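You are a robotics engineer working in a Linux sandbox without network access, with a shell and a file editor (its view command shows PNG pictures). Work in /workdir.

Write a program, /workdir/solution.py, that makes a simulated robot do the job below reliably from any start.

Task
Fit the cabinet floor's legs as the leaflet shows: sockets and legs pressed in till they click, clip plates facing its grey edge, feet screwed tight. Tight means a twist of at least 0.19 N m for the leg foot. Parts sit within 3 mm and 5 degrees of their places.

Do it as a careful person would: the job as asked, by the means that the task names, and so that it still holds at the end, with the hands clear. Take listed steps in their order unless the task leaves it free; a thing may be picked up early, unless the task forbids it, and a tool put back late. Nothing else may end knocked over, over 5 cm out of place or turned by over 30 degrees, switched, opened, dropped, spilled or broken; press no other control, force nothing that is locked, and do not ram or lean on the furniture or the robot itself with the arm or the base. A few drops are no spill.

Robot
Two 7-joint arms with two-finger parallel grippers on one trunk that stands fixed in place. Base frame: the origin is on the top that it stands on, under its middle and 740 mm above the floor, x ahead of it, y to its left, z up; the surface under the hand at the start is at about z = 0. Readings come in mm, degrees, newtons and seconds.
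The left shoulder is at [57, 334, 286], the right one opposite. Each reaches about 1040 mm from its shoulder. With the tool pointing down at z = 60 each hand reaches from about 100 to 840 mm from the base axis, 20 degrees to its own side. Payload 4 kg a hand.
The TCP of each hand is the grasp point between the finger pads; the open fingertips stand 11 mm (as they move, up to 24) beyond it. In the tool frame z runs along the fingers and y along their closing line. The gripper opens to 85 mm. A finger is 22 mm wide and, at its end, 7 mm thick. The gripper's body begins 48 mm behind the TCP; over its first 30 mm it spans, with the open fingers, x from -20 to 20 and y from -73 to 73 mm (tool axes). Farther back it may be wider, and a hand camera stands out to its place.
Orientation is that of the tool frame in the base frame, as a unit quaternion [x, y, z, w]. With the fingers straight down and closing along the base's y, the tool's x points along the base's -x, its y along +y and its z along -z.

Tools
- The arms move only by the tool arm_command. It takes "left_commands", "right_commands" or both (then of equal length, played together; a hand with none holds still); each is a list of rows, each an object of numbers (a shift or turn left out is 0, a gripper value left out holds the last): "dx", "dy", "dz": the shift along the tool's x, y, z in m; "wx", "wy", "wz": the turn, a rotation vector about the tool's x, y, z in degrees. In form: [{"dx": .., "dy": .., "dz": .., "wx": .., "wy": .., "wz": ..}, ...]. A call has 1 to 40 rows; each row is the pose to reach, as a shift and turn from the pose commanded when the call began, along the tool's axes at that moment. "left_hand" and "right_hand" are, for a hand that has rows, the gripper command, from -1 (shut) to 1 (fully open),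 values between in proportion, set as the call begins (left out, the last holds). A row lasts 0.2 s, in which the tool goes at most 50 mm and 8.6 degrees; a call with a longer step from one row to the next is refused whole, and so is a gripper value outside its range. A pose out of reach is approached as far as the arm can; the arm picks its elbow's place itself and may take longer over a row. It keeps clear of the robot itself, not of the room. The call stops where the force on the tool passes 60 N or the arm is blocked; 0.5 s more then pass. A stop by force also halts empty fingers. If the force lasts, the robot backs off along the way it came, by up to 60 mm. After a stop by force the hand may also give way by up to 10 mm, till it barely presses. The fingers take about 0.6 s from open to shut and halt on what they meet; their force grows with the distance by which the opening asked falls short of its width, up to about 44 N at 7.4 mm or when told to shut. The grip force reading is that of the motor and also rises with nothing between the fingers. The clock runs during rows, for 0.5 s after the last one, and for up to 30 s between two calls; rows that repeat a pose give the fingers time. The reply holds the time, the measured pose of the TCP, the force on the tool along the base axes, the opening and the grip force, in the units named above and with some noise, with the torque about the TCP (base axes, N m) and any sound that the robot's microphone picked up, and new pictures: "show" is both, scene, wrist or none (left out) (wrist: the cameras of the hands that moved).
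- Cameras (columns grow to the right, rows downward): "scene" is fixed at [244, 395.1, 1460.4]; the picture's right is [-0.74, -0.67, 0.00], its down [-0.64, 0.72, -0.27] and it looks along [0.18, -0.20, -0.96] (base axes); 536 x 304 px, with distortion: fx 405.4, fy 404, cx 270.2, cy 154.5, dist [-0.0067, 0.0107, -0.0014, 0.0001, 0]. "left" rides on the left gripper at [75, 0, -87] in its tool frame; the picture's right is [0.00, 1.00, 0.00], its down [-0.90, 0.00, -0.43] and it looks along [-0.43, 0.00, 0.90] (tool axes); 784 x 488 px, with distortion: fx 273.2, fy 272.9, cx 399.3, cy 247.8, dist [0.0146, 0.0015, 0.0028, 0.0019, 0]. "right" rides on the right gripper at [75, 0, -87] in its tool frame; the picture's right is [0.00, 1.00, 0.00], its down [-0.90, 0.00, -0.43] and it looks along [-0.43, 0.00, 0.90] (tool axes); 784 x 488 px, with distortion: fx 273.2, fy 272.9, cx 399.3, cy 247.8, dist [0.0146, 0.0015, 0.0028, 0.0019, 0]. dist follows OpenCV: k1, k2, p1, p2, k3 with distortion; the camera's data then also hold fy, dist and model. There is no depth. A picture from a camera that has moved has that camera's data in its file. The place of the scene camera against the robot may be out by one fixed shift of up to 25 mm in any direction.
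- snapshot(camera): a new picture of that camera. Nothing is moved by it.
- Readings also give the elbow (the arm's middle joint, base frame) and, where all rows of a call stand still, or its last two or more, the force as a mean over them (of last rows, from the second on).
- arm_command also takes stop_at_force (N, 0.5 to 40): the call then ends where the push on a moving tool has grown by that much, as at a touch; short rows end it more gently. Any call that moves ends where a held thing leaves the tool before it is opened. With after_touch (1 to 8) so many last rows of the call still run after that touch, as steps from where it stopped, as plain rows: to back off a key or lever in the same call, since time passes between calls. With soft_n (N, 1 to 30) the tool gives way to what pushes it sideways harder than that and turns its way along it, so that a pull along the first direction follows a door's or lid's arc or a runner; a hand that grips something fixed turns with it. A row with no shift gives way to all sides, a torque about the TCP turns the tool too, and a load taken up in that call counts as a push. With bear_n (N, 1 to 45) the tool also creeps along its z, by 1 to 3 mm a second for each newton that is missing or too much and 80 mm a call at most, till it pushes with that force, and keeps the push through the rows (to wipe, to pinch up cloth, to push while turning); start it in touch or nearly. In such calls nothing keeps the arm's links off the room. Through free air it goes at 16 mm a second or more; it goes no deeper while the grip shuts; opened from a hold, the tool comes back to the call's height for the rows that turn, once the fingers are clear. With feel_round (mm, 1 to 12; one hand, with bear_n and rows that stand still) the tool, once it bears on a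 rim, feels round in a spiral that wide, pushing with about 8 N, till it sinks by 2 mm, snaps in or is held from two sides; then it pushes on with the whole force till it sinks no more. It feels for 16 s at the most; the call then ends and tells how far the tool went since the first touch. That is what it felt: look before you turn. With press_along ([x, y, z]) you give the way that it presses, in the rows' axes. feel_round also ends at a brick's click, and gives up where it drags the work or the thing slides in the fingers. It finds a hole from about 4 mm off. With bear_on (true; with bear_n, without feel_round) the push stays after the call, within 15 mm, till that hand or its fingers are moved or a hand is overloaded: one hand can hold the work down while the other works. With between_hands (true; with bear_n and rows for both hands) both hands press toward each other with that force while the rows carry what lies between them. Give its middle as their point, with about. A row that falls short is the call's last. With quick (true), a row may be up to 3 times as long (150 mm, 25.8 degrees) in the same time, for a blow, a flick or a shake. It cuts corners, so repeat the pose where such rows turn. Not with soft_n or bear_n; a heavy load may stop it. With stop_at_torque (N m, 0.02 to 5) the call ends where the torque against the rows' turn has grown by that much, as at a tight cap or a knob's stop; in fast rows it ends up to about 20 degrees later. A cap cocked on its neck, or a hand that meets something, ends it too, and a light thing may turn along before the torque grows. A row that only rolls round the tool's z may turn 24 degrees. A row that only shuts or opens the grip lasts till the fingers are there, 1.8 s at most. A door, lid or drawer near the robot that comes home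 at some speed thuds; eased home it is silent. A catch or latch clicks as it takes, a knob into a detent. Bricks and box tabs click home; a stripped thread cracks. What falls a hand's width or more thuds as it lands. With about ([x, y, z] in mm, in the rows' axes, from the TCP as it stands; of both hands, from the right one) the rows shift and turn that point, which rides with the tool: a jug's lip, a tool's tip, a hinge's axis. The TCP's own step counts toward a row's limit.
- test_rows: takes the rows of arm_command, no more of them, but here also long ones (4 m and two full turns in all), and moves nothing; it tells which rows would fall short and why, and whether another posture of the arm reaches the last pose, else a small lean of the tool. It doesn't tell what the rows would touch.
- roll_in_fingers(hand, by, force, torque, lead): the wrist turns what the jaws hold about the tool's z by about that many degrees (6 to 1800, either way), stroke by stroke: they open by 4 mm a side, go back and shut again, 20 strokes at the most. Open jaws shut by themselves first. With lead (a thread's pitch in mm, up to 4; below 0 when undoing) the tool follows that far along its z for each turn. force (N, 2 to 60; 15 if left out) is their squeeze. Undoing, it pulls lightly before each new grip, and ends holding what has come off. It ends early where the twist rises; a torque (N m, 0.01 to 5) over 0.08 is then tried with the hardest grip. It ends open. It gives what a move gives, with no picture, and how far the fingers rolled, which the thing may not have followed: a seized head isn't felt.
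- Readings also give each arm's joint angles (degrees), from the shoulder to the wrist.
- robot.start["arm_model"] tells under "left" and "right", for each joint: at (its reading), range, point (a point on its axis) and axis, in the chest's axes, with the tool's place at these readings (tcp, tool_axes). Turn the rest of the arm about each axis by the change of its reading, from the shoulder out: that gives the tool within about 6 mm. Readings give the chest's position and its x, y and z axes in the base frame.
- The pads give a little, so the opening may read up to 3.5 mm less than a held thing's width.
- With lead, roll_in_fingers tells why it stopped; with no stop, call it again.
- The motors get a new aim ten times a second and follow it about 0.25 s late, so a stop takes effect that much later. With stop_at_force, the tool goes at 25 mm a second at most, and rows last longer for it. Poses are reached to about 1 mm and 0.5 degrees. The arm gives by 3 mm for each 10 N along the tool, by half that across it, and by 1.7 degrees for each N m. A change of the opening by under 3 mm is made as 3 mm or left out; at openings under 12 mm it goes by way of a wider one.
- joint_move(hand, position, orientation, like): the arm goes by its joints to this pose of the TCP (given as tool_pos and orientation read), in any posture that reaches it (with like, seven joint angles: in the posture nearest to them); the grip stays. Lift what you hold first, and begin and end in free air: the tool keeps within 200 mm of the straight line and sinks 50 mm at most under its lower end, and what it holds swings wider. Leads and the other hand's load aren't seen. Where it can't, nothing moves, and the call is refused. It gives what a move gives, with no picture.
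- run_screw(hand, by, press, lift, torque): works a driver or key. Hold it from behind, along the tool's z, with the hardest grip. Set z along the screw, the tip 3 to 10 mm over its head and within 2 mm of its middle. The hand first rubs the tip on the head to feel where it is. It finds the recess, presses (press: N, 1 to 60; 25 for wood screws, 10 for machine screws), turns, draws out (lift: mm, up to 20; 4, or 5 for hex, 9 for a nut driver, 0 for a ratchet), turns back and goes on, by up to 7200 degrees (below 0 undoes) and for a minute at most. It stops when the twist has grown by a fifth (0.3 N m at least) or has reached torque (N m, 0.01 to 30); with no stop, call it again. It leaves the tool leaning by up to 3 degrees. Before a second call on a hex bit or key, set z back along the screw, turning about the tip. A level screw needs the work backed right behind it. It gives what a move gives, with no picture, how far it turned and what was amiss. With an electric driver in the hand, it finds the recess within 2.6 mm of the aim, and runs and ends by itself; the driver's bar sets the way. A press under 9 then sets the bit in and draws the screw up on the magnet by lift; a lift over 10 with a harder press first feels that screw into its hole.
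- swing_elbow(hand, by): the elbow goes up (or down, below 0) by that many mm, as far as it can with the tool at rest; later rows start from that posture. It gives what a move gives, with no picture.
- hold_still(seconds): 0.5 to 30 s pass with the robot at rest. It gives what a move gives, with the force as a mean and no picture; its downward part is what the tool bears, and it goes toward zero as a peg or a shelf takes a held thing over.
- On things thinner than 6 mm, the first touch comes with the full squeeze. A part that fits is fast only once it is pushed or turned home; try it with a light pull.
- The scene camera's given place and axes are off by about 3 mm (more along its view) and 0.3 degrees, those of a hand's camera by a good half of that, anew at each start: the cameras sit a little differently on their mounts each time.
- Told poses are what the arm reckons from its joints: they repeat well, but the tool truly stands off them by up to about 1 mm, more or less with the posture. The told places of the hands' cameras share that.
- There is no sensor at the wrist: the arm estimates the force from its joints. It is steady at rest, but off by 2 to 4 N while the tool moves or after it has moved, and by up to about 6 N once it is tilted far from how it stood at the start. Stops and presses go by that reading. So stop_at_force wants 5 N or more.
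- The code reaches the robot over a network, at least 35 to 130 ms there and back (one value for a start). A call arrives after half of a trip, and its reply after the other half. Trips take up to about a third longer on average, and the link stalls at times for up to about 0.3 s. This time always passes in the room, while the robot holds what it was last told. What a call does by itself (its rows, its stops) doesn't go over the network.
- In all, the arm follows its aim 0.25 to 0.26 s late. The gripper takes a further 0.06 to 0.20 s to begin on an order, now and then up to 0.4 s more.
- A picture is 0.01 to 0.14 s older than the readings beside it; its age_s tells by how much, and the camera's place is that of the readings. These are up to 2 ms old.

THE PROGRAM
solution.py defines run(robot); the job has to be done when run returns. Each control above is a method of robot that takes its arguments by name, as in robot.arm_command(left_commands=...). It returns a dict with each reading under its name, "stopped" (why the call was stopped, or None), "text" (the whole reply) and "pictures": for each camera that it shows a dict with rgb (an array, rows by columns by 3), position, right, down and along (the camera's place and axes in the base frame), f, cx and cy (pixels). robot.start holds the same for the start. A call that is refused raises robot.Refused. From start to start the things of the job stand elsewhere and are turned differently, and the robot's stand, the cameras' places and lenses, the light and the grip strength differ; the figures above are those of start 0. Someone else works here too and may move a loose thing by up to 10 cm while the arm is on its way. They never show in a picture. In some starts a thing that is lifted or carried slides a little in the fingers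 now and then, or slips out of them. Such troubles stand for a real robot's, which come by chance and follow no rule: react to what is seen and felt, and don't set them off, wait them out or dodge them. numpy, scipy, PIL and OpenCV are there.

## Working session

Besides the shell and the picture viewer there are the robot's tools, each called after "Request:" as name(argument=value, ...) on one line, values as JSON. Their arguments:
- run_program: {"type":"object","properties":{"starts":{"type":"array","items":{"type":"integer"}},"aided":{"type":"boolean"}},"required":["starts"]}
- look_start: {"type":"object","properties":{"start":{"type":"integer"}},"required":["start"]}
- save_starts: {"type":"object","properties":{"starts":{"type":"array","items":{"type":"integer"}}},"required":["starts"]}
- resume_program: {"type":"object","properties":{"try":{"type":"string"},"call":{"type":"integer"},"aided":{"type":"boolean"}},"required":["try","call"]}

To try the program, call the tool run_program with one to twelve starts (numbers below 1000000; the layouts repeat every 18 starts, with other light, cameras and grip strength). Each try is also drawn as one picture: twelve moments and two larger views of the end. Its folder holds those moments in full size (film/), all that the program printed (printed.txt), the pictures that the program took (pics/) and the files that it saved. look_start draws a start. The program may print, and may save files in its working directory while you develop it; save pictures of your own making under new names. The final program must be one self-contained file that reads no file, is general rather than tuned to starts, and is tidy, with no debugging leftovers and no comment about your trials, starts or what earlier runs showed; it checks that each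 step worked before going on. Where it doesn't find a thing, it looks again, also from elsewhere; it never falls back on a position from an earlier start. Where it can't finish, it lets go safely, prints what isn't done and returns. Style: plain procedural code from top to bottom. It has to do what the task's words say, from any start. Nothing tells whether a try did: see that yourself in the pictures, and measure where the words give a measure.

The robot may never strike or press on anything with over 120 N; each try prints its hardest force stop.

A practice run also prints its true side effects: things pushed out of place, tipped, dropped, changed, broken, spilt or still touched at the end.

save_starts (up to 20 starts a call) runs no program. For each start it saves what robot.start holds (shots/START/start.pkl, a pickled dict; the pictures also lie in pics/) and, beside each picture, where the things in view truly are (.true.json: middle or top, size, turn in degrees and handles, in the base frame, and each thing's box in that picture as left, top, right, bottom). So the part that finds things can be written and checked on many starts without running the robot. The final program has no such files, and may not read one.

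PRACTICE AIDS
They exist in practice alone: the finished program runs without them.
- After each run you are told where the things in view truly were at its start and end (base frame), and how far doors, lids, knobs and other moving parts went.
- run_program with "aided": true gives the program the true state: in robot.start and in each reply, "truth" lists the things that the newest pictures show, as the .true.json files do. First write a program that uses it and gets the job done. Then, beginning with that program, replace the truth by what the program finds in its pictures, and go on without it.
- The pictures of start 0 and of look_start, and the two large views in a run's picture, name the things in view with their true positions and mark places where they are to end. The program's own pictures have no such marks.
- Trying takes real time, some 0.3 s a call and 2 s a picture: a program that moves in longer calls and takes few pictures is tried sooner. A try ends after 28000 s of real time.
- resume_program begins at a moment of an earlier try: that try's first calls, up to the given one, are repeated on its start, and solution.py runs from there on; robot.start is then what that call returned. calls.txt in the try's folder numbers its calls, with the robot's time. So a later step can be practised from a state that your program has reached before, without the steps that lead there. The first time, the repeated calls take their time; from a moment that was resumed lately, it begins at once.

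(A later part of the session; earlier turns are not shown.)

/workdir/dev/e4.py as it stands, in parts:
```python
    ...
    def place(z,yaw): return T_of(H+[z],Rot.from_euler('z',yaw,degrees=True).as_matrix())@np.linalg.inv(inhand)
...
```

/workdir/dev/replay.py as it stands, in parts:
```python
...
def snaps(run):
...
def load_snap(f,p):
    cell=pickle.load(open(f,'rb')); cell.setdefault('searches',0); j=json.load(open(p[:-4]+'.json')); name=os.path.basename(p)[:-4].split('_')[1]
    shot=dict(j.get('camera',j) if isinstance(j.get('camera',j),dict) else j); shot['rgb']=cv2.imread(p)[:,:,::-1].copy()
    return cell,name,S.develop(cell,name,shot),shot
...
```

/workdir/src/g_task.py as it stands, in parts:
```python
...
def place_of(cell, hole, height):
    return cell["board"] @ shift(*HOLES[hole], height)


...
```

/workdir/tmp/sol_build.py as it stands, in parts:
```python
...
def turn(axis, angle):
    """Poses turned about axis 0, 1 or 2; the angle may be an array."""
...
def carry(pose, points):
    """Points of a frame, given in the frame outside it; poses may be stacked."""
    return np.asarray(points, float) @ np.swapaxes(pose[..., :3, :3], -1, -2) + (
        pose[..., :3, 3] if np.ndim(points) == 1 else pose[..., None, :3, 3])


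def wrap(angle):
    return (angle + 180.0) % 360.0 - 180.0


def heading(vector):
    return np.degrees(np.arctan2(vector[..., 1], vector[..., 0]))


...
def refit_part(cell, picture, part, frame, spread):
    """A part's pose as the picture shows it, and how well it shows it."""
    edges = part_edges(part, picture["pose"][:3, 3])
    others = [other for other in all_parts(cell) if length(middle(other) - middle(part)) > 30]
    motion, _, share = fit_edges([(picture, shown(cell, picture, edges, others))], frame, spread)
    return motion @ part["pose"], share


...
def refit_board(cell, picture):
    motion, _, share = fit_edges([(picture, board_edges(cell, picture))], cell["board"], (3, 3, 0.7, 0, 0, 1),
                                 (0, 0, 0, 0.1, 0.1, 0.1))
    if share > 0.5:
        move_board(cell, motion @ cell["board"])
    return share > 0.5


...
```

```bash
cd /workdir && sed -n 512,560p runs/033_start45/log.txt | grep -v "refit check_hold"| cut -c1-330
```

```text
   # held now clip[246.6, 64.9, 168.6] yaw-179.8 m1.44
   # board [314.1, 199.7] 179.86 share 0.68 True
280 t558 arm_c r stop_at_=10 n=9 to=[1.4, -0.3, 43.3, -0.0, 0.1, 0.2] -> [249.1, 64.7, 142.7] F [-0.8, 0.2, -0.3] Tz 0.13 gap 42.2 q [65, 28, 0, 102, 0, 49, -65]  
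281 t563 arm_c r stop_at_=8 n=40 to=[-0.2, 0.0, 80.2, -0.0, -0.0, -0.0] -> [248.9, 65.0, 104.9] F [-0.7, 0.4, 0.2] Tz 0.1 gap 42.2 q [65, 32, 0, 105, 0, 43, -65]  ['stopped in row 22 (right hand): TOUCH']
282 t569 arm_c r stop_at_=26 n=22 to=[-0.2, 0.0, 42.4, -0.0, -0.0, -0.0] -> [249.1, 64.9, 73.9] F [-2.4, -1.8, 1.5] Tz 0.0 gap 42.2 q [65, 35, 1, 106, 0, 38, -65]  ['stopped in row 22 (right hand): TOUCH']
   # insert True lower face 47.4
283 t570 arm_c r right_ha=0.36 n=1 to=[0, 0, 0, 0, 0, 0] -> [249.0, 65.0, 73.8] F [-1.8, -0.5, 0.3] Tz 0.0 gap 57.7 q [65, 35, 1, 106, 0, 38, -65]  
284 t571 arm_c r n=3 to=[0.3, 0.1, -89.9, 0.1, -0.0, 0.0] -> [249.0, 64.5, 163.8] F [-0.9, -1.7, 0.2] Tz 0.12 gap 57.7 q [65, 26, 1, 101, 0, 53, -65]  
## -> put_down OK
## press_home clip hole 1
285 t572 joint r  -> [249.2, 64.7, 164.7] F [-1.3, -0.9, -1.1] Tz 0.01 gap 57.7 q [65, 26, 0, 101, 0, 53, -65]  
286 snap right
   # board [314.8, 200.3] 179.82 share 0.70 True
287 t573 arm_c r right_ha=-0.15 n=1 to=[0, 0, 0, 0, 0, 0] -> [249.1, 64.7, 164.6] F [-0.8, -0.1, -1.0] Tz -0.04 gap 35.5 q [65, 26, 0, 101, 0, 53, -64]  
288 t574 arm_c r n=1 to=[0.5, -0.6, 8.0, -0.0, -0.0, 0.0] -> [249.1, 65.1, 156.4] F [-0.7, -1.2, 0.8] Tz 0.07 gap 35.5 q [65, 27, 0, 101, 0, 52, -64]  
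289 t580 arm_c r stop_at_=8 n=27 to=[0.0, 0.0, 78.2, -0.0, 0.0, -0.0] -> [249.0, 65.7, 87.9] F [0.3, -1.4, 1.9] Tz 0.0 gap 35.5 q [65, 34, 0, 106, 0, 41, -64]  ['stopped in row 27 (right hand): TOUCH']
   # top True proud -0.3
290 t581 arm_c r n=4 to=[-0.0, -0.0, 6.0, 0.0, 0.0, 0.0] -> [248.6, 65.8, 87.9] F [-0.8, -1.8, 2.2] Tz 0.08 gap 35.5 q [65, 34, 0, 106, 0, 41, -64]  ['stops so far: 1, the hardest at 60 N', 'stopped in row 4 (right hand): the force on the tool passed its limit at 60 N (the readings are from after the stop); the commanded pose is
291 t583 arm_c r n=3 to=[0.3, 0.0, -85.0, 0.0, -0.0, 0.0] -> [248.3, 65.8, 172.9] F [-0.8, -0.5, -0.7] Tz -0.05 gap 35.5 q [65, 26, 0, 100, 0, 54, -64]  ['stops so far: 1, the hardest at 60 N']
## -> press_home FAILED
## press_home clip hole 1
292 t584 joint r  -> [249.4, 65.2, 164.5] F [-0.7, -0.7, 1.0] Tz 0.12 gap 35.5 q [64, 26, 0, 101, 0, 53, -64]  ['stops so far: 1, the hardest at 60 N']
293 snap right
   # board [314.7, 200.3] 179.83 share 0.69 True
294 t585 arm_c r right_ha=-0.15 n=1 to=[0, 0, 0, 0, 0, 0] -> [249.3, 65.2, 164.4] F [-0.6, -1.0, 1.1] Tz 0.12 gap 35.5 q [64, 26, 0, 101, 0, 53, -64]  ['stops so far: 1, the hardest at 60 N']
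295 t586 arm_c r n=1 to=[-0.1, 0.1, 8.0, 0.0, 0.0, -0.0] -> [249.7, 65.8, 156.3] F [-0.6, -0.9, 0.9] Tz 0.18 gap 35.5 q [64, 27, 0, 101, 0, 52, -64]  ['stops so far: 1, the hardest at 60 N']
296 t592 arm_c r stop_at_=8 n=27 to=[0.0, 0.0, 78.1, -0.0, 0.0, 0.0] -> [249.2, 65.7, 87.9] F [-1.3, -0.8, 1.0] Tz 0.14 gap 35.5 q [65, 34, 0, 106, 0, 40, -64]  ['stops so far: 1, the hardest at 60 N', 'stopped in row 26 (right hand): TOUCH']
   # top True proud -0.3
297 t593 arm_c r n=4 to=[-0.0, -0.0, 6.0, -0.0, -0.0, 0.0] -> [249.3, 66.0, 87.5] F [-2.8, -3.6, 12.5] Tz 0.13 gap 36.3 q [65, 34, 0, 106, 0, 41, -64]  ['stops so far: 1, the hardest at 60 N']
298 t594 arm_c r n=3 to=[-0.0, -0.0, 6.0, -0.0, -0.0, 0.0] -> [249.3, 66.3, 87.3] F [-4.9, -5.1, 23.0] Tz 0.1 gap 37.4 q [65, 34, 0, 106, 0, 41, -64]  ['stops so far: 1, the hardest at 60 N']
299 t596 arm_c r n=3 to=[-0.0, -0.0, 6.0, -0.0, -0.0, 0.0] -> [249.3, 66.1, 87.4] F [-4.9, -9.6, 38.3] Tz 0.32 gap 35.5 q [65, 34, 0, 106, 0, 41, -64]  ['stops so far: 1, the hardest at 60 N']
300 t597 arm_c r n=4 to=[0.7, -0.4, -102.5, -0.1, -0.2, 0.2] -> [250.1, 65.9, 135.3] F [-0.8, -0.8, 0.7] Tz -0.1 gap 36.3 q [64, 29, 0, 103, 0, 48, -64]  ['stops so far: 1, the hardest at 60 N', 'stopped in row 3 (right hand): the held thing left the tool; the commanded pose is now the measured one']
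301 t598 arm_c r n=2 to=[-0.9, -0.3, -37.1, -0.3, 0.2, -0.2] -> [248.5, 66.7, 172.9] F [-1.0, 0.0, 0.0] Tz 0.16 gap 36.3 q [65, 26, 0, 100, 0, 55, -65]  ['stops so far: 1, the hardest at 60 N']
## -> press_home OK
## face_front hole 1
302 t602 joint r  -> [202.3, 105.6, 169.4] F [0.1, -0.6, 1.9] Tz 0.31 gap 36.3 q [72, 30, 1, 92, -2, 61, -108]  ['stops so far: 1, the hardest at 60 N']
303 snap right
   # board [314.6, 198.9] 179.76 share 0.69 True
   # refit face_front clip[249.2, 64.6, 56.9] yaw179.7 moved [0.2, 0.5, 0.9] turned [0.0, 0.0, -0.1] share 0.89
   # refit face_front clip[249.2, 64.7, 56.9] yaw179.5 moved [0.2, 0.5, 0.9] turned [0.0, 0.0, 14.8] share 0.87
   # refit face_front clip[249.2, 64.6, 56.8] yaw179.8 moved [0.2, 0.5, 0.8] turned [0.0, 0.0, -15.0] share 0.88
## -> face_front OK
## pick_up left clip[586.9, 498.0, 9.0] yaw46.4 m1.63 lean 15 width 42
304 t606 joint r  -> [436.8, -255.1, 298.2] F [-0.5, -0.3, 0.0] Tz -0.09 gap 36.3 q [12, 13, 2, 94, -2, 75, -108]  ['stops so far: 1, the hardest at 60 N']
305 t609 joint r  -> [239.0, -541.8, 395.4] F [-0.1, 0.0, 0.1] Tz 0.02 gap 36.3 q [-46, -5, 3, 95, 0, 90, -109] OFFPOSTURE[-50.0, -5.0, -0.0, 95.0, -0.0, 90.0, -108.0] ['stops so far: 1, the hardest at 60 N']
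306 t613 joint l  -> [415.1, 583.5, 269.5] F [-1.9, -0.7, 0.8] Tz -0.11 gap 48.5 q [-30, 15, 0, 96, 8, 63, 71]  ['stops so far: 1, the hardest at 60 N']
307 t617 joint l  -> [577.8, 487.8, 112.9] F [-4.0, -0.4, 0.9] Tz -0.04 gap 48.5 q [-12, 36, 0, 98, 15, 35, 134]  ['stops so far: 1, the hardest at 60 N']
```

```bash
cd /workdir && sed -n '/^## press_home clip/,$p' runs/033_start46/log.txt | grep "# board\|^## [a-z]\|roll_" | cut -c1-420 | sed 's/q \[[^]]*\]//' | head -60; echo; sed -n 841,875p runs/033_start56/log.txt | cut -c1-420| sed 's/q \[[^]]*\]//'
```

```text
## press_home clip hole 0
   # board [547.3, 34.1] 89.53 share 0.70 True
## face_front hole 0
   # board [547.4, 35.7] 89.75 share 0.75 True
## pick_up right clip[743.4, -113.8, 9.0] yaw-65.9 m1.58 lean 15 width 42
## put_down right clip [1]
   # board [547.3, 34.3] 89.29 share 0.73 True
## press_home clip hole 1
   # board [547.1, 34.9] 89.18 share 0.73 True
## face_front hole 1
   # board [546.7, 33.7] 88.98 share 0.77 True
## pick_up right foot[284.7, 27.5, 20.3] m1.46 lean 0 width 53
## put_down right foot [0, 1, 2, 3]
   # board [547.1, 34.0] 89.17 share 0.73 True
## screw_home foot hole 1
   # board [547.1, 34.0] 89.31 share 0.75 True
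367 t774 roll_ r by=1300 force=20 torque=0.35 lead=3.0 -> [412.8, 100.8, 132.7] F [-0.4, 0.2, 0.4] Tz -0.06 gap 65.5   ['fingers rolled: 830.0', 'strokes: 6']
368 t812 roll_ r by=1300 force=20 torque=0.35 lead=3.0 -> [412.4, 102.3, 132.3] F [0.6, 0.9, -0.6] Tz -0.06 gap 66.5   ['fingers rolled: 245.0', 'strokes: 4', 'stopped: the twist at the wrist rose to the torque asked for']
## pick_up right foot[279.8, 120.6, 20.3] m1.34 lean 0 width 53
## put_down right foot [0, 2, 3]
   # board [547.1, 34.0] 89.31 share 0.45 False
## locate_board
   # board [539.4, 26.0] 83.82 share 0.71 True
## put_down right foot [0, 2, 3]
   # board [541.3, 25.1] 83.77 share 0.70 True
## screw_home foot hole 3
   # board [541.2, 24.6] 83.90 share 0.79 True
398 t920 roll_ r by=1300 force=20 torque=0.35 lead=3.0 -> [399.0, -26.5, 130.7] F [-0.5, -0.9, -0.8] Tz -0.17 gap 65.3   ['fingers rolled: 910.0', 'strokes: 6']
399 t946 roll_ r by=1300 force=20 torque=0.35 lead=3.0 -> [399.4, -26.3, 129.6] F [-0.5, 0.3, -0.2] Tz -0.19 gap 66.0   ['fingers rolled: 143.0', 'strokes: 3', 'stopped: the twist at the wrist rose to the torque asked for']
## pick_up right foot[325.9, 285.2, 20.3] m1.58 lean 0 width 53
## put_down right foot [0, 2]
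   # board [542.8, 18.8] 80.57 share 0.71 True
## screw_home foot hole 2
   # board [543.9, 18.0] 80.43 share 0.75 True
426 t1044 roll_ r by=1300 force=20 torque=0.35 lead=3.0 -> [666.5, -68.4, 132.1] F [0.4, 0.6, 1.5] Tz -0.17 gap 65.5   ['fingers rolled: 780.0', 'strokes: 5']
427 t1082 roll_ r by=1300 force=20 torque=0.35 lead=3.0 -> [665.7, -69.1, 130.8] F [0.2, -0.3, -1.0] Tz -0.25 gap 65.5   ['fingers rolled: 296.0', 'strokes: 4', 'stopped: the twist at the wrist rose to the torque asked for']
## pick_up right foot[275.4, -139.2, 20.3] m1.42 lean 15 width 53
## put_down right foot [0]
   # board [543.1, 18.7] 79.95 share 0.74 True
## screw_home foot hole 0
   # board [544.3, 17.4] 80.28 share 0.77 True
456 t1196 roll_ l by=1300 force=20 torque=0.35 lead=3.0 -> [687.7, 58.8, 132.2] F [-1.2, -0.8, 0.5] Tz 0.09 gap 65.5   ['fingers rolled: 810.0', 'strokes: 6']
457 t1234 roll_ l by=1300 force=20 torque=0.35 lead=3.0 -> [687.9, 58.7, 130.5] F [-0.1, -1.5, -1.4] Tz 0.04 gap 66.0   ['fingers rolled: 270.0', 'strokes: 4', 'stopped: the twist at the wrist rose to the torque asked for']

## screw_home foot hole 2
457 t1152 joint r  -> [683.2, -33.5, 188.4] F [0.1, 1.0, -0.7] Tz -0.02 gap 69.2  OFFPOSTURE[25.0, 64.0, 0.0, 22.0, 0.0, 94.0, -117.0] 
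458 snap right
   # board [550.3, 35.1] 87.76 share 0.74 True
459 t1153 arm_c r right_ha=0.62 n=1 to=[0, 0, 0, 0, 0, 0] -> [683.3, -33.8, 187.3] F [0.0, 0.9, -0.9] Tz 0.07 gap 69.2   
460 t1154 arm_c r n=1 to=[1.5, 0.7, 8.0, -0.0, -0.0, 0.1] -> [682.2, -35.0, 180.3] F [-0.7, 2.9, -0.9] Tz 0.13 gap 69.2   
461 t1156 arm_c r stop_at_=10 n=9 to=[0.0, 0.0, 43.7, 0.0, 0.0, -0.0] -> [682.6, -35.4, 136.0] F [-0.5, 1.0, -0.5] Tz 0.23 gap 69.2   
462 t1158 arm_c r right_ha=0.06 n=1 to=[0, 0, 0, 0, 0, 0] -> [682.8, -35.5, 136.4] F [0.5, 1.1, -0.5] Tz 0.2 gap 52.9   
463 t1217 roll_ r by=1300 force=20 torque=0.35 lead=3.0 -> [683.0, -34.8, 131.3] F [0.2, 0.1, -1.2] Tz 0.11 gap 65.6   ['fingers rolled: 760.0', 'strokes: 5']
464 t1258 roll_ r by=1300 force=20 torque=0.35 lead=3.0 -> [682.9, -34.6, 129.3] F [0.5, 1.3, -0.6] Tz 0.03 gap 66.0   ['fingers rolled: 306.0', 'strokes: 4', 'stopped: the twist at the wrist rose to the torque asked for']
465 t1260 arm_c r right_ha=0.62 n=1 to=[0, 0, 0, 0, 0, 0] -> [682.9, -34.6, 129.3] F [0.6, 1.3, -0.6] Tz 0.03 gap 69.2   
466 t1261 arm_c r n=2 to=[-0.4, -0.2, -40.0, 0.0, -0.0, -0.0] -> [682.5, -34.3, 169.7] F [-0.3, 1.4, -1.0] Tz 0.1 gap 69.2   
467 t1264 arm_c r right_ha=-1.0 n=1 to=[0, 0, 0, 0, 0, 0] -> [682.4, -34.5, 169.1] F [0.0, 1.4, -1.1] Tz 0.09 gap 0.0   
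468 t1266 arm_c r stop_at_=8 n=11 to=[0.3, 0.2, 31.3, 0.0, -0.0, -0.0] -> [682.6, -34.6, 149.9] F [-0.7, 1.2, 1.3] Tz 0.24 gap 0.0   ['stopped in row 10 (right hand): TOUCH']
   # top True proud 2.1
469 t1267 arm_c r n=2 to=[-0.5, -0.3, -50.0, 0.0, -0.0, -0.0] -> [682.9, -34.5, 199.8] F [0.0, 1.1, -1.1] Tz 0.2 gap 0.0   
## -> screw_home FAILED
## screw_home foot hole 2
470 t1270 joint r  -> [682.9, -34.8, 180.8] F [0.4, 2.3, -0.2] Tz 0.12 gap 0.0   
471 snap right
   # board [551.0, 34.9] 87.74 share 0.70 True
472 t1271 arm_c r right_ha=0.62 n=1 to=[0, 0, 0, 0, 0, 0] -> [682.8, -34.8, 180.9] F [0.0, 2.0, -0.5] Tz 0.13 gap 69.2   
473 t1272 arm_c r n=1 to=[0.7, 0.3, 8.0, -0.0, -0.0, 0.0] -> [683.8, -35.4, 172.8] F [0.4, 2.1, 0.3] Tz 0.16 gap 69.2   
474 t1274 arm_c r stop_at_=10 n=9 to=[0.0, 0.0, 43.1, 0.0, -0.0, 0.0] -> [683.3, -35.3, 129.5] F [0.0, 0.9, -1.1] Tz 0.17 gap 69.2   
475 t1276 arm_c r right_ha=0.06 n=1 to=[0, 0, 0, 0, 0, 0] -> [683.4, -34.8, 130.1] F [0.1, 1.5, -0.9] Tz 0.19 gap 53.2   
476 t1287 roll_ r by=1300 force=20 torque=0.35 lead=3.0 -> [683.3, -34.6, 130.1] F [0.4, 0.1, -0.3] Tz 0.23 gap 65.6   ['fingers rolled: 2.0', 'strokes: 2', 'stopped: the twist at the wrist rose to the torque asked for']
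477 t1288 arm_c r right_ha=0.62 n=1 to=[0, 0, 0, 0, 0, 0] -> [683.3, -34.6, 130.1] F [0.4, 0.1, -0.2] Tz 0.23 gap 68.9   
478 t1290 arm_c r n=2 to=[-0.2, 0.2, -40.0, -0.0, 0.0, -0.0] -> [683.0, -34.7, 169.9] F [0.0, 1.1, -2.0] Tz 0.01 gap 68.9   
479 t1291 arm_c r right_ha=-1.0 n=1 to=[0, 0, 0, 0, 0, 0] -> [683.1, -34.6, 170.2] F [0.0, 1.0, -1.8] Tz -0.01 gap 0.0   
480 t1294 arm_c r stop_at_=8 n=11 to=[0.1, -0.1, 32.4, -0.0, 0.0, -0.0] -> [683.4, -34.4, 149.7] F [-0.3, 0.8, -1.1] Tz 0.14 gap 0.0   ['stopped in row 11 (right hand): TOUCH']
   # top True proud 1.9
481 t1295 arm_c r n=2 to=[-0.1, 0.1, -50.0, 0.0, 0.0, 0.0] -> [682.9, -34.8, 199.0] F [0.3, 1.7, -1.4] Tz 0.03 gap 0.0   
## -> screw_home OK
482 t1299 joint r  -> [327.2, -257.0, 395.7] F [0.2, 1.5, -0.8] Tz 0.17 gap 0.0   
real time 1033
```

```bash
cd /workdir && for f in runs/02[3-9]*/log.txt runs/03*/log.txt; do awk '/^## (press_home|screw_home)/{k=$3} /# top True/{print k, $5}' $f; done | awk '{printf "%s %.1f\n",$1,int($2*2+100.5)/2-50}' | sort -k1,1 -k2,2n | uniq -c | awk '{printf "%s:%s x%s; ",$2,$3,$1} END{print ""}'
cat > tmp/r16.py <<'EOF'
exec(open('/workdir/dev/replay.py').read())
np.set_printoptions(suppress=True,linewidth=200,precision=1)
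for d in sorted(glob.glob('/workdir/runs/03[13]_*')):
  run=os.path.basename(d); out=[]; cnt=0
  for n,f,p,(step,nxt) in snaps(run):
    if not (step.startswith('press_home clip') or step.startswith('face_front')): continue
    cnt+=1
    if cnt>12: break
    cell,hand,pic,shot=load_snap(f,p); hole=int(step.split()[-1])
    part=[q for q in cell['parts'] if q['kind']=='clip' and q['hole']==hole][0]
    part['pose']=place_of(cell,hole,47); refit_board(cell,pic); place=place_of(cell,hole,47)
    fits=[refit_part(cell,pic,dict(part,pose=place@turn(2,off)),place,(0.4,0.4,0.6,0,0,5)) for off in (0,-15,15)]
    pose,share=max(fits,key=lambda f:f[1]); eye=carry(np.linalg.inv(place),pic['pose'][:3,3])
    out.append('%s%d %.1f s%.2f b%.0f'%(step[0],hole,wrap(heading(pose[:,0])-heading(place[:,0])),share,heading(eye)))
  print(run,' | '.join(out))
EOF
python3 tmp/r16.py
```

```text
clip:-1.0 x3; clip:-0.5 x22; clip:0.0 x55; clip:0.5 x11; clip:1.0 x2; clip:2.5 x2; clip:4.0 x1; foot:-0.5 x6; foot:0.0 x15; foot:0.5 x79; foot:1.0 x17; foot:1.5 x4; foot:2.0 x2; leg:-0.5 x3; leg:0.0 x14; leg:0.5 x76; leg:1.0 x38; leg:1.5 x4; leg:2.0 x1; socket:-0.5 x3; socket:0.0 x17; socket:0.5 x84; socket:1.0 x26; socket:1.5 x5; socket:2.0 x1; 
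031_start37 
031_start39 p1 0.3 s0.56 b180 | f1 0.0 s0.85 b160 | p0 -0.4 s0.63 b-164 | f0 0.1 s0.92 b32
031_start40 p0 -0.1 s0.59 b180 | f0 -0.4 s0.72 b8 | p1 0.5 s0.82 b14 | f1 1.1 s0.80 b23
031_start44 p1 -0.3 s0.58 b180 | f1 -0.3 s0.86 b119 | p0 24.7 s0.60 b179 | f0 0.6 s0.82 b57
031_start49 p1 24.3 s0.57 b180 | f1 -0.5 s0.77 b117 | p0 0.1 s0.58 b179 | f0 0.1 s0.89 b152
031_start53 p1 -0.2 s0.62 b-164 | f1 0.5 s0.83 b29 | p0 1.1 s0.76 b-61 | f0 0.7 s0.81 b42
033_start41 p1 25.0 s0.56 b-179 | f1 0.5 s0.82 b33 | p0 0.0 s0.80 b-1 | f0 -0.1 s0.82 b3
033_start42 p0 -24.7 s0.58 b180 | f0 0.5 s0.87 b-150 | p1 -0.0 s0.81 b-0 | f1 -0.1 s0.83 b-9
033_start43 p1 24.3 s0.58 b179 | f1 0.3 s0.93 b12 | p0 -0.3 s0.81 b-14 | f0 0.4 s0.85 b19
033_start45 p1 -0.2 s0.57 b177 | p1 25.3 s0.60 b178 | f1 -0.1 s0.89 b170 | p0 0.1 s0.76 b134 | f0 -0.3 s0.87 b-31
033_start46 p0 0.2 s0.62 b180 | f0 -0.5 s0.88 b176 | p1 -0.4 s0.70 b-150 | f1 0.6 s0.77 b-117
033_start47 p1 -0.0 s0.78 b75 | f1 0.3 s0.90 b25 | p0 -12.1 s0.82 b-76 | f0 -12.3 s0.88 b-20 | p0 -13.4 s0.60 b-165 | f0 0.4 s0.88 b-165
033_start48 p0 -0.1 s0.80 b-0 | f0 -0.2 s0.87 b-4 | p1 0.9 s0.57 b-178 | f1 0.4 s0.75 b-149
033_start50 p1 0.4 s0.72 b150 | f1 0.5 s0.86 b-129 | p0 14.4 s0.61 b166 | f0 0.0 s0.84 b151
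033_start51 p1 -23.0 s0.59 b-178 | f1 -0.1 s0.87 b-147 | p0 0.7 s0.80 b120 | f0 1.2 s0.82 b173
033_start52 p1 -0.5 s0.81 b1 | f1 -0.3 s0.85 b-1 | p0 -24.9 s0.62 b-179 | f0 1.3 s0.82 b41
033_start55 p1 -24.3 s0.57 b179 | f1 0.2 s0.85 b168 | p0 4.1 s0.80 b43 | p0 4.2 s0.80 b43 | p0 4.6 s0.80 b-91 | p0 6.2 s0.63 b163 | p0 4.3 s0.57 b-180 | p0 4.2 s0.59 b-166 | p0 4.4 s0.75 b-136 | p0 4.2 s0.75 b134 | p0 3.8 s0.69 b-150 | p0 -15.2 s0.61 b-165
033_start56 p0 -0.3 s0.61 b-180 | f0 -0.9 s0.87 b146 | p1 -24.2 s0.57 b180 | f1 -0.2 s0.84 b-158
```

```bash
cd /workdir && f(){ sed -n "$2,$3p" runs/033_start$1/log.txt | grep -v "check_hold\|blemish\|seen foot\|seen clip" | sed 's/ q \[[^]]*\]//; s/ Tz [-0-9.]*//' | cut -c1-170; echo; }; f 56 265 280; f 56 368 425; f 47 440 452; f 51 309 322; f 51 420 432; f 50 328 340
```

```text
## pick_up right leg[187.6, 75.0, 16.0] tilt90>151 m1.60 lean 45 width 32
146 t295 joint l  -> [432.5, 386.6, 266.4] F [1.4, -0.6, -2.3] gap 29.9  
147 t298 joint l  -> [239.3, 542.3, 395.1] F [1.5, 0.2, -1.5] gap 29.9  
148 t302 joint r  -> [135.4, 81.8, 185.4] F [1.0, 0.6, -0.7] gap 56.8  
149 t304 joint r  -> [150.0, 95.2, 106.0] F [-0.3, 1.0, -0.2] gap 56.8  
150 t305 arm_c r right_ha=0.13 n=1 to=[0, 0, 0, 0, 0, 0] -> [150.1, 95.3, 106.3] F [-0.3, 1.1, 0.1] gap 47.6  
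151 snap right
   #   seen leg[190.8, 73.9, 16.0] tilt90>-26 m1.30
   # again leg[190.8, 73.9, 16.0] tilt90>-26 m1.30 share 0.84
## -> pick_up FAILED
## pick_up right leg[190.8, 73.9, 16.0] tilt90>-26 m1.30 lean 60 width 32
152 t309 joint r  -> [231.0, -70.6, 252.0] F [-0.7, 1.8, -2.2] gap 47.6  
153 t312 joint r  -> [156.7, -57.6, 140.2] F [-0.5, 0.4, -0.3] gap 47.6  
154 t314 joint r  -> [217.2, 61.3, 112.9] F [-0.2, -0.2, -0.8] gap 47.6  
155 t315 arm_c r right_ha=0.13 n=1 to=[0, 0, 0, 0, 0, 0] -> [217.2, 61.3, 112.8] F [-0.2, -0.2, -0.8] gap 47.6  

201 t401 arm_c r right_ha=-1.0 n=1 to=[0, 0, 0, 0, 0, 0] -> [685.5, -27.8, 165.7] F [-0.2, 0.9, -0.7] gap 0.0  
202 t402 arm_c r n=1 to=[-0.0, 1.3, 8.0, 0.0, -0.0, 0.1] -> [686.5, -29.5, 157.2] F [0.1, 0.3, -0.7] gap 0.0  
203 t405 arm_c r stop_at_=8 n=12 to=[0.0, 0.0, 33.5, -0.0, -0.0, -0.0] -> [686.9, -28.7, 135.8] F [-0.1, 1.2, 0.3] gap 0.0  ['stopped in row 12 (right hand): TOUCH']
   # top True proud 2.1
204 t406 arm_c r n=3 to=[0.0, -0.0, 6.0, -0.0, 0.0, 0.0] -> [687.1, -28.9, 135.6] F [-0.9, 0.8, 7.0] gap 0.0  
205 t407 arm_c r n=3 to=[0.0, -0.0, 6.0, -0.0, 0.0, 0.0] -> [687.3, -28.5, 135.6] F [-2.1, 0.0, 14.0] gap 0.0  
206 t408 arm_c r n=3 to=[0.0, -0.0, 6.0, -0.0, 0.0, 0.0] -> [686.3, -28.9, 134.5] F [-6.0, -1.9, 20.4] gap 0.0  ['heard: snap']
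207 t409 arm_c r n=3 to=[-0.7, 0.0, -66.7, 0.0, 0.4, 0.0] -> [686.0, -29.9, 184.7] F [0.6, 1.9, -0.4] gap 0.0  
## -> press_home OK
## pick_up right leg[352.7, -145.9, 16.0] tilt90>-112 m1.09 lean 90 width 32
208 t415 joint r  -> [353.7, -142.8, 118.2] F [-0.4, 1.1, -0.2] gap 0.0  
209 t417 arm_c r right_ha=0.13 n=1 to=[0, 0, 0, 0, 0, 0] -> [353.7, -142.7, 118.2] F [0.0, 1.3, -0.2] gap 48.5  
210 snap right
   #   seen leg[361.7, -128.4, 16.0] tilt90>-114 m1.11
   # again leg[353.4, -147.3, 16.0] tilt90>-113 m1.09 share 0.68
211 t420 arm_c r n=1 to=[-1.0, 1.2, 15.0, -0.0, -0.0, 0.8] -> [354.7, -144.0, 103.4] F [0.1, -0.3, 0.2] gap 48.5  
212 t423 arm_c r stop_at_=10 n=15 to=[0.0, 0.0, 70.0, 0.0, 0.0, -0.0] -> [355.1, -144.3, 33.1] F [0.3, 1.1, 0.3] gap 48.5  
213 snap right
   # refit pick_up leg[353.9, -148.9, 16.2] tilt90>-112 m1.09 moved [0.6, -1.6, 0.2] turned [0.0, 0.0, 1.0] share 0.06
214 t424 arm_c r right_ha=0.13 n=1 to=[0, 0, 0, 0, 0, 0] -> [355.0, -144.3, 33.2] F [0.3, 1.0, 0.3] gap 48.5  
215 t426 arm_c r n=3 to=[0.0, 0.0, -85.0, 0.0, 0.0, -0.0] -> [354.2, -144.8, 118.3] F [-0.2, 1.0, -1.5] gap 48.5  
## -> pick_up FAILED
## pick_up right leg[353.4, -147.3, 16.0] tilt90>-113 m1.09 lean 90 width 32
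216 t427 joint r  -> [354.1, -144.9, 117.9] F [-0.2, 0.9, -1.3] gap 48.5  
217 t428 arm_c r right_ha=0.13 n=1 to=[0, 0, 0, 0, 0, 0] -> [354.1, -144.9, 117.9] F [-0.2, 0.9, -1.3] gap 48.5  
218 snap right
   #   seen leg[419.5, -159.8, 16.0] tilt90>37 m1.54
   # again None
## -> pick_up FAILED
## pick_up right leg[419.5, -159.8, 16.0] tilt90>37 m1.54 lean 60 width 32
219 t433 joint r  -> [442.2, -142.0, 112.5] F [-0.5, 0.7, -0.1] gap 48.5  
220 t434 arm_c r right_ha=0.13 n=1 to=[0, 0, 0, 0, 0, 0] -> [442.5, -141.9, 113.0] F [-0.4, 0.7, -0.1] gap 48.5  
221 snap right
   #   seen leg[400.7, -174.4, 16.0] tilt90>-143 m1.31
   # again None
## -> pick_up FAILED
## pick_up right leg[400.7, -174.4, 16.0] tilt90>-143 m1.31 lean 90 width 32
222 t441 joint r  -> [427.5, -154.7, 111.7] F [0.3, 1.3, -1.6] gap 48.5  
223 t446 joint r  -> [403.1, -172.8, 118.2] F [0.6, 0.8, -0.6] gap 48.5 OFFPOSTURE[24.0, 25.0, 0.0, 115.0, 0.0, 40.0, -168.0] 
224 t447 arm_c r right_ha=0.13 n=1 to=[0, 0, 0, 0, 0, 0] -> [403.1, -172.9, 118.1] F [0.6, 0.8, -0.7] gap 48.5  
225 snap right
   #   seen leg[419.2, -160.0, 16.0] tilt90>38 m1.50
   # again None
## -> pick_up FAILED
## pick_up left leg[419.2, -160.0, 16.0] tilt90>38 m1.50 lean 45 width 32
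226 t453 joint r  -> [327.8, -256.9, 395.3] F [1.0, 1.2, -1.0] gap 48.5 OFFPOSTURE[15.0, -5.0, -0.0, 95.0, -0.0, 90.0, -150.0] 
227 t458 joint l  -> [527.7, 299.9, 291.3] F [1.6, 0.9, -1.0] gap 29.9  
228 t464 joint l  -> [453.1, -133.9, 106.4] F [3.4, 0.3, -2.0] gap 29.9 OFFPOSTURE[30.0, 64.0, 0.0, 55.0, -41.0, 84.0, 125.0] 
229 t465 arm_c l left_han=0.13 n=1 to=[0, 0, 0, 0, 0, 0] -> [453.1, -133.9, 106.1] F [3.0, 1.1, 0.2] gap 47.9  
230 snap left

## pick_up left leg[265.4, -191.7, 16.0] tilt90>-46 m1.40 lean 110 width 32
247 t487 joint l  -> [372.2, -137.4, 106.8] F [1.4, 0.6, 0.0] gap 0.0  
248 t488 joint l  -> [249.5, -175.4, 116.0] F [-0.1, -0.8, -0.5] gap 0.0  
249 t490 arm_c l left_han=0.13 n=1 to=[0, 0, 0, 0, 0, 0] -> [250.0, -175.5, 115.0] F [-0.1, -0.1, -0.3] gap 48.2  
250 snap left
   #   seen leg[260.7, -196.0, 16.0] tilt90>136 m1.53
   # again leg[260.7, -196.0, 16.0] tilt90>136 m1.53 share 0.77
## -> pick_up FAILED
## pick_up left leg[260.7, -196.0, 16.0] tilt90>136 m1.53 lean 45 width 32
251 t495 joint l  -> [229.9, -166.4, 106.5] F [0.2, -1.2, -0.6] gap 48.2  
252 t496 arm_c l left_han=0.13 n=1 to=[0, 0, 0, 0, 0, 0] -> [230.0, -166.5, 106.6] F [0.2, -1.1, -0.6] gap 48.2  
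253 snap left
   #   seen leg[261.3, -196.6, 16.0] tilt90>137 m1.33

## pick_up right leg[518.3, -247.2, 16.0] tilt90>-28 m1.37 lean 60 width 32
168 t335 joint r  -> [543.6, -261.4, 112.9] F [3.1, 4.7, 1.0] gap 0.0  
169 t336 arm_c r right_ha=0.13 n=1 to=[0, 0, 0, 0, 0, 0] -> [543.7, -261.4, 113.2] F [3.1, 4.8, 1.1] gap 48.4  
170 snap right
   #   seen leg[516.7, -244.8, 16.0] tilt90>156 m1.83
   # again leg[516.7, -244.8, 16.0] tilt90>156 m1.83 share 0.89
## -> pick_up FAILED
## pick_up right leg[516.7, -244.8, 16.0] tilt90>156 m1.83 lean 45 width 32
171 t341 joint r  -> [472.3, -105.5, 98.1] F [1.8, 2.0, 1.2] gap 48.4  
172 t344 joint r  -> [500.9, -48.8, 82.0] F [1.7, 2.8, 1.3] gap 48.4  
173 t346 joint r  -> [505.3, -182.9, 117.6] F [2.0, 4.0, 0.7] gap 48.4  
174 t348 joint r  -> [478.1, -227.3, 106.5] F [3.0, 2.0, 2.1] gap 48.4  
175 t349 arm_c r right_ha=0.13 n=1 to=[0, 0, 0, 0, 0, 0] -> [478.4, -227.1, 106.7] F [3.0, 2.1, 2.2] gap 48.4  

## pick_up left leg[62.4, -112.4, 16.0] tilt90>137 m1.34 lean 90 width 32
230 t450 joint l  -> [164.2, -86.2, 151.0] F [1.2, 0.3, 0.4] gap 0.0  
231 t454 joint l  -> [64.7, -115.3, 118.4] F [0.1, -1.4, 0.2] gap 0.0  
232 t455 arm_c l left_han=0.13 n=1 to=[0, 0, 0, 0, 0, 0] -> [65.0, -115.2, 118.1] F [0.0, -1.3, 0.1] gap 47.7  
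233 snap left
   #   seen leg[62.7, -112.7, 16.0] tilt90>-47 m1.58
   # again leg[62.7, -112.7, 16.0] tilt90>-47 m1.58 share 0.74
## -> pick_up FAILED
## pick_up left leg[62.7, -112.7, 16.0] tilt90>-47 m1.58 lean 45 width 32
234 t463 joint l  -> [107.5, -103.9, 103.4] F [2.2, 0.3, 0.4] gap 47.7  
235 t468 joint l  -> [143.1, -86.7, 105.4] F [1.2, -0.9, 1.4] gap 47.7  
236 t471 joint l  -> [92.2, -143.4, 106.2] F [2.6, 0.9, 0.5] gap 47.7 OFFPOSTURE[74.0, 64.0, 0.0, 53.0, -19.0, 104.0, 155.0] 

## pick_up right leg[345.6, -308.5, 16.0] tilt90>-87 m1.58 lean 45 width 32
171 t324 joint r  -> [395.2, -220.0, 116.6] F [-0.8, 1.5, 1.2] gap 0.0  
172 t328 joint r  -> [348.2, -351.4, 107.0] F [-2.0, 3.3, -2.6] gap 0.0  
173 t329 arm_c r right_ha=0.13 n=1 to=[0, 0, 0, 0, 0, 0] -> [348.2, -351.4, 106.9] F [-2.0, 3.3, -2.6] gap 47.7  
174 snap right
   #   seen leg[344.9, -307.8, 16.0] tilt90>97 m1.34
   # again leg[344.9, -307.8, 16.0] tilt90>97 m1.34 share 0.76
## -> pick_up FAILED
## pick_up right leg[242.4, -234.3, 16.0] tilt90>-44 m1.70 lean 45 width 32
175 t332 joint r  -> [439.3, -500.2, 119.8] F [-1.1, 2.8, -0.9] gap 47.7  
176 t335 joint r  -> [613.2, -516.2, 337.5] F [0.4, 0.2, -3.3] gap 47.7 OFFPOSTURE[-27.0, 11.0, -8.0, 115.0, 15.0, -1.0, -10.0] 
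177 t339 joint r  -> [590.0, -439.6, 114.0] F [0.2, 1.5, -2.0] gap 47.7  
178 t342 joint r  -> [489.6, -276.9, 93.1] F [-1.7, 0.8, -1.7] gap 47.7  
```

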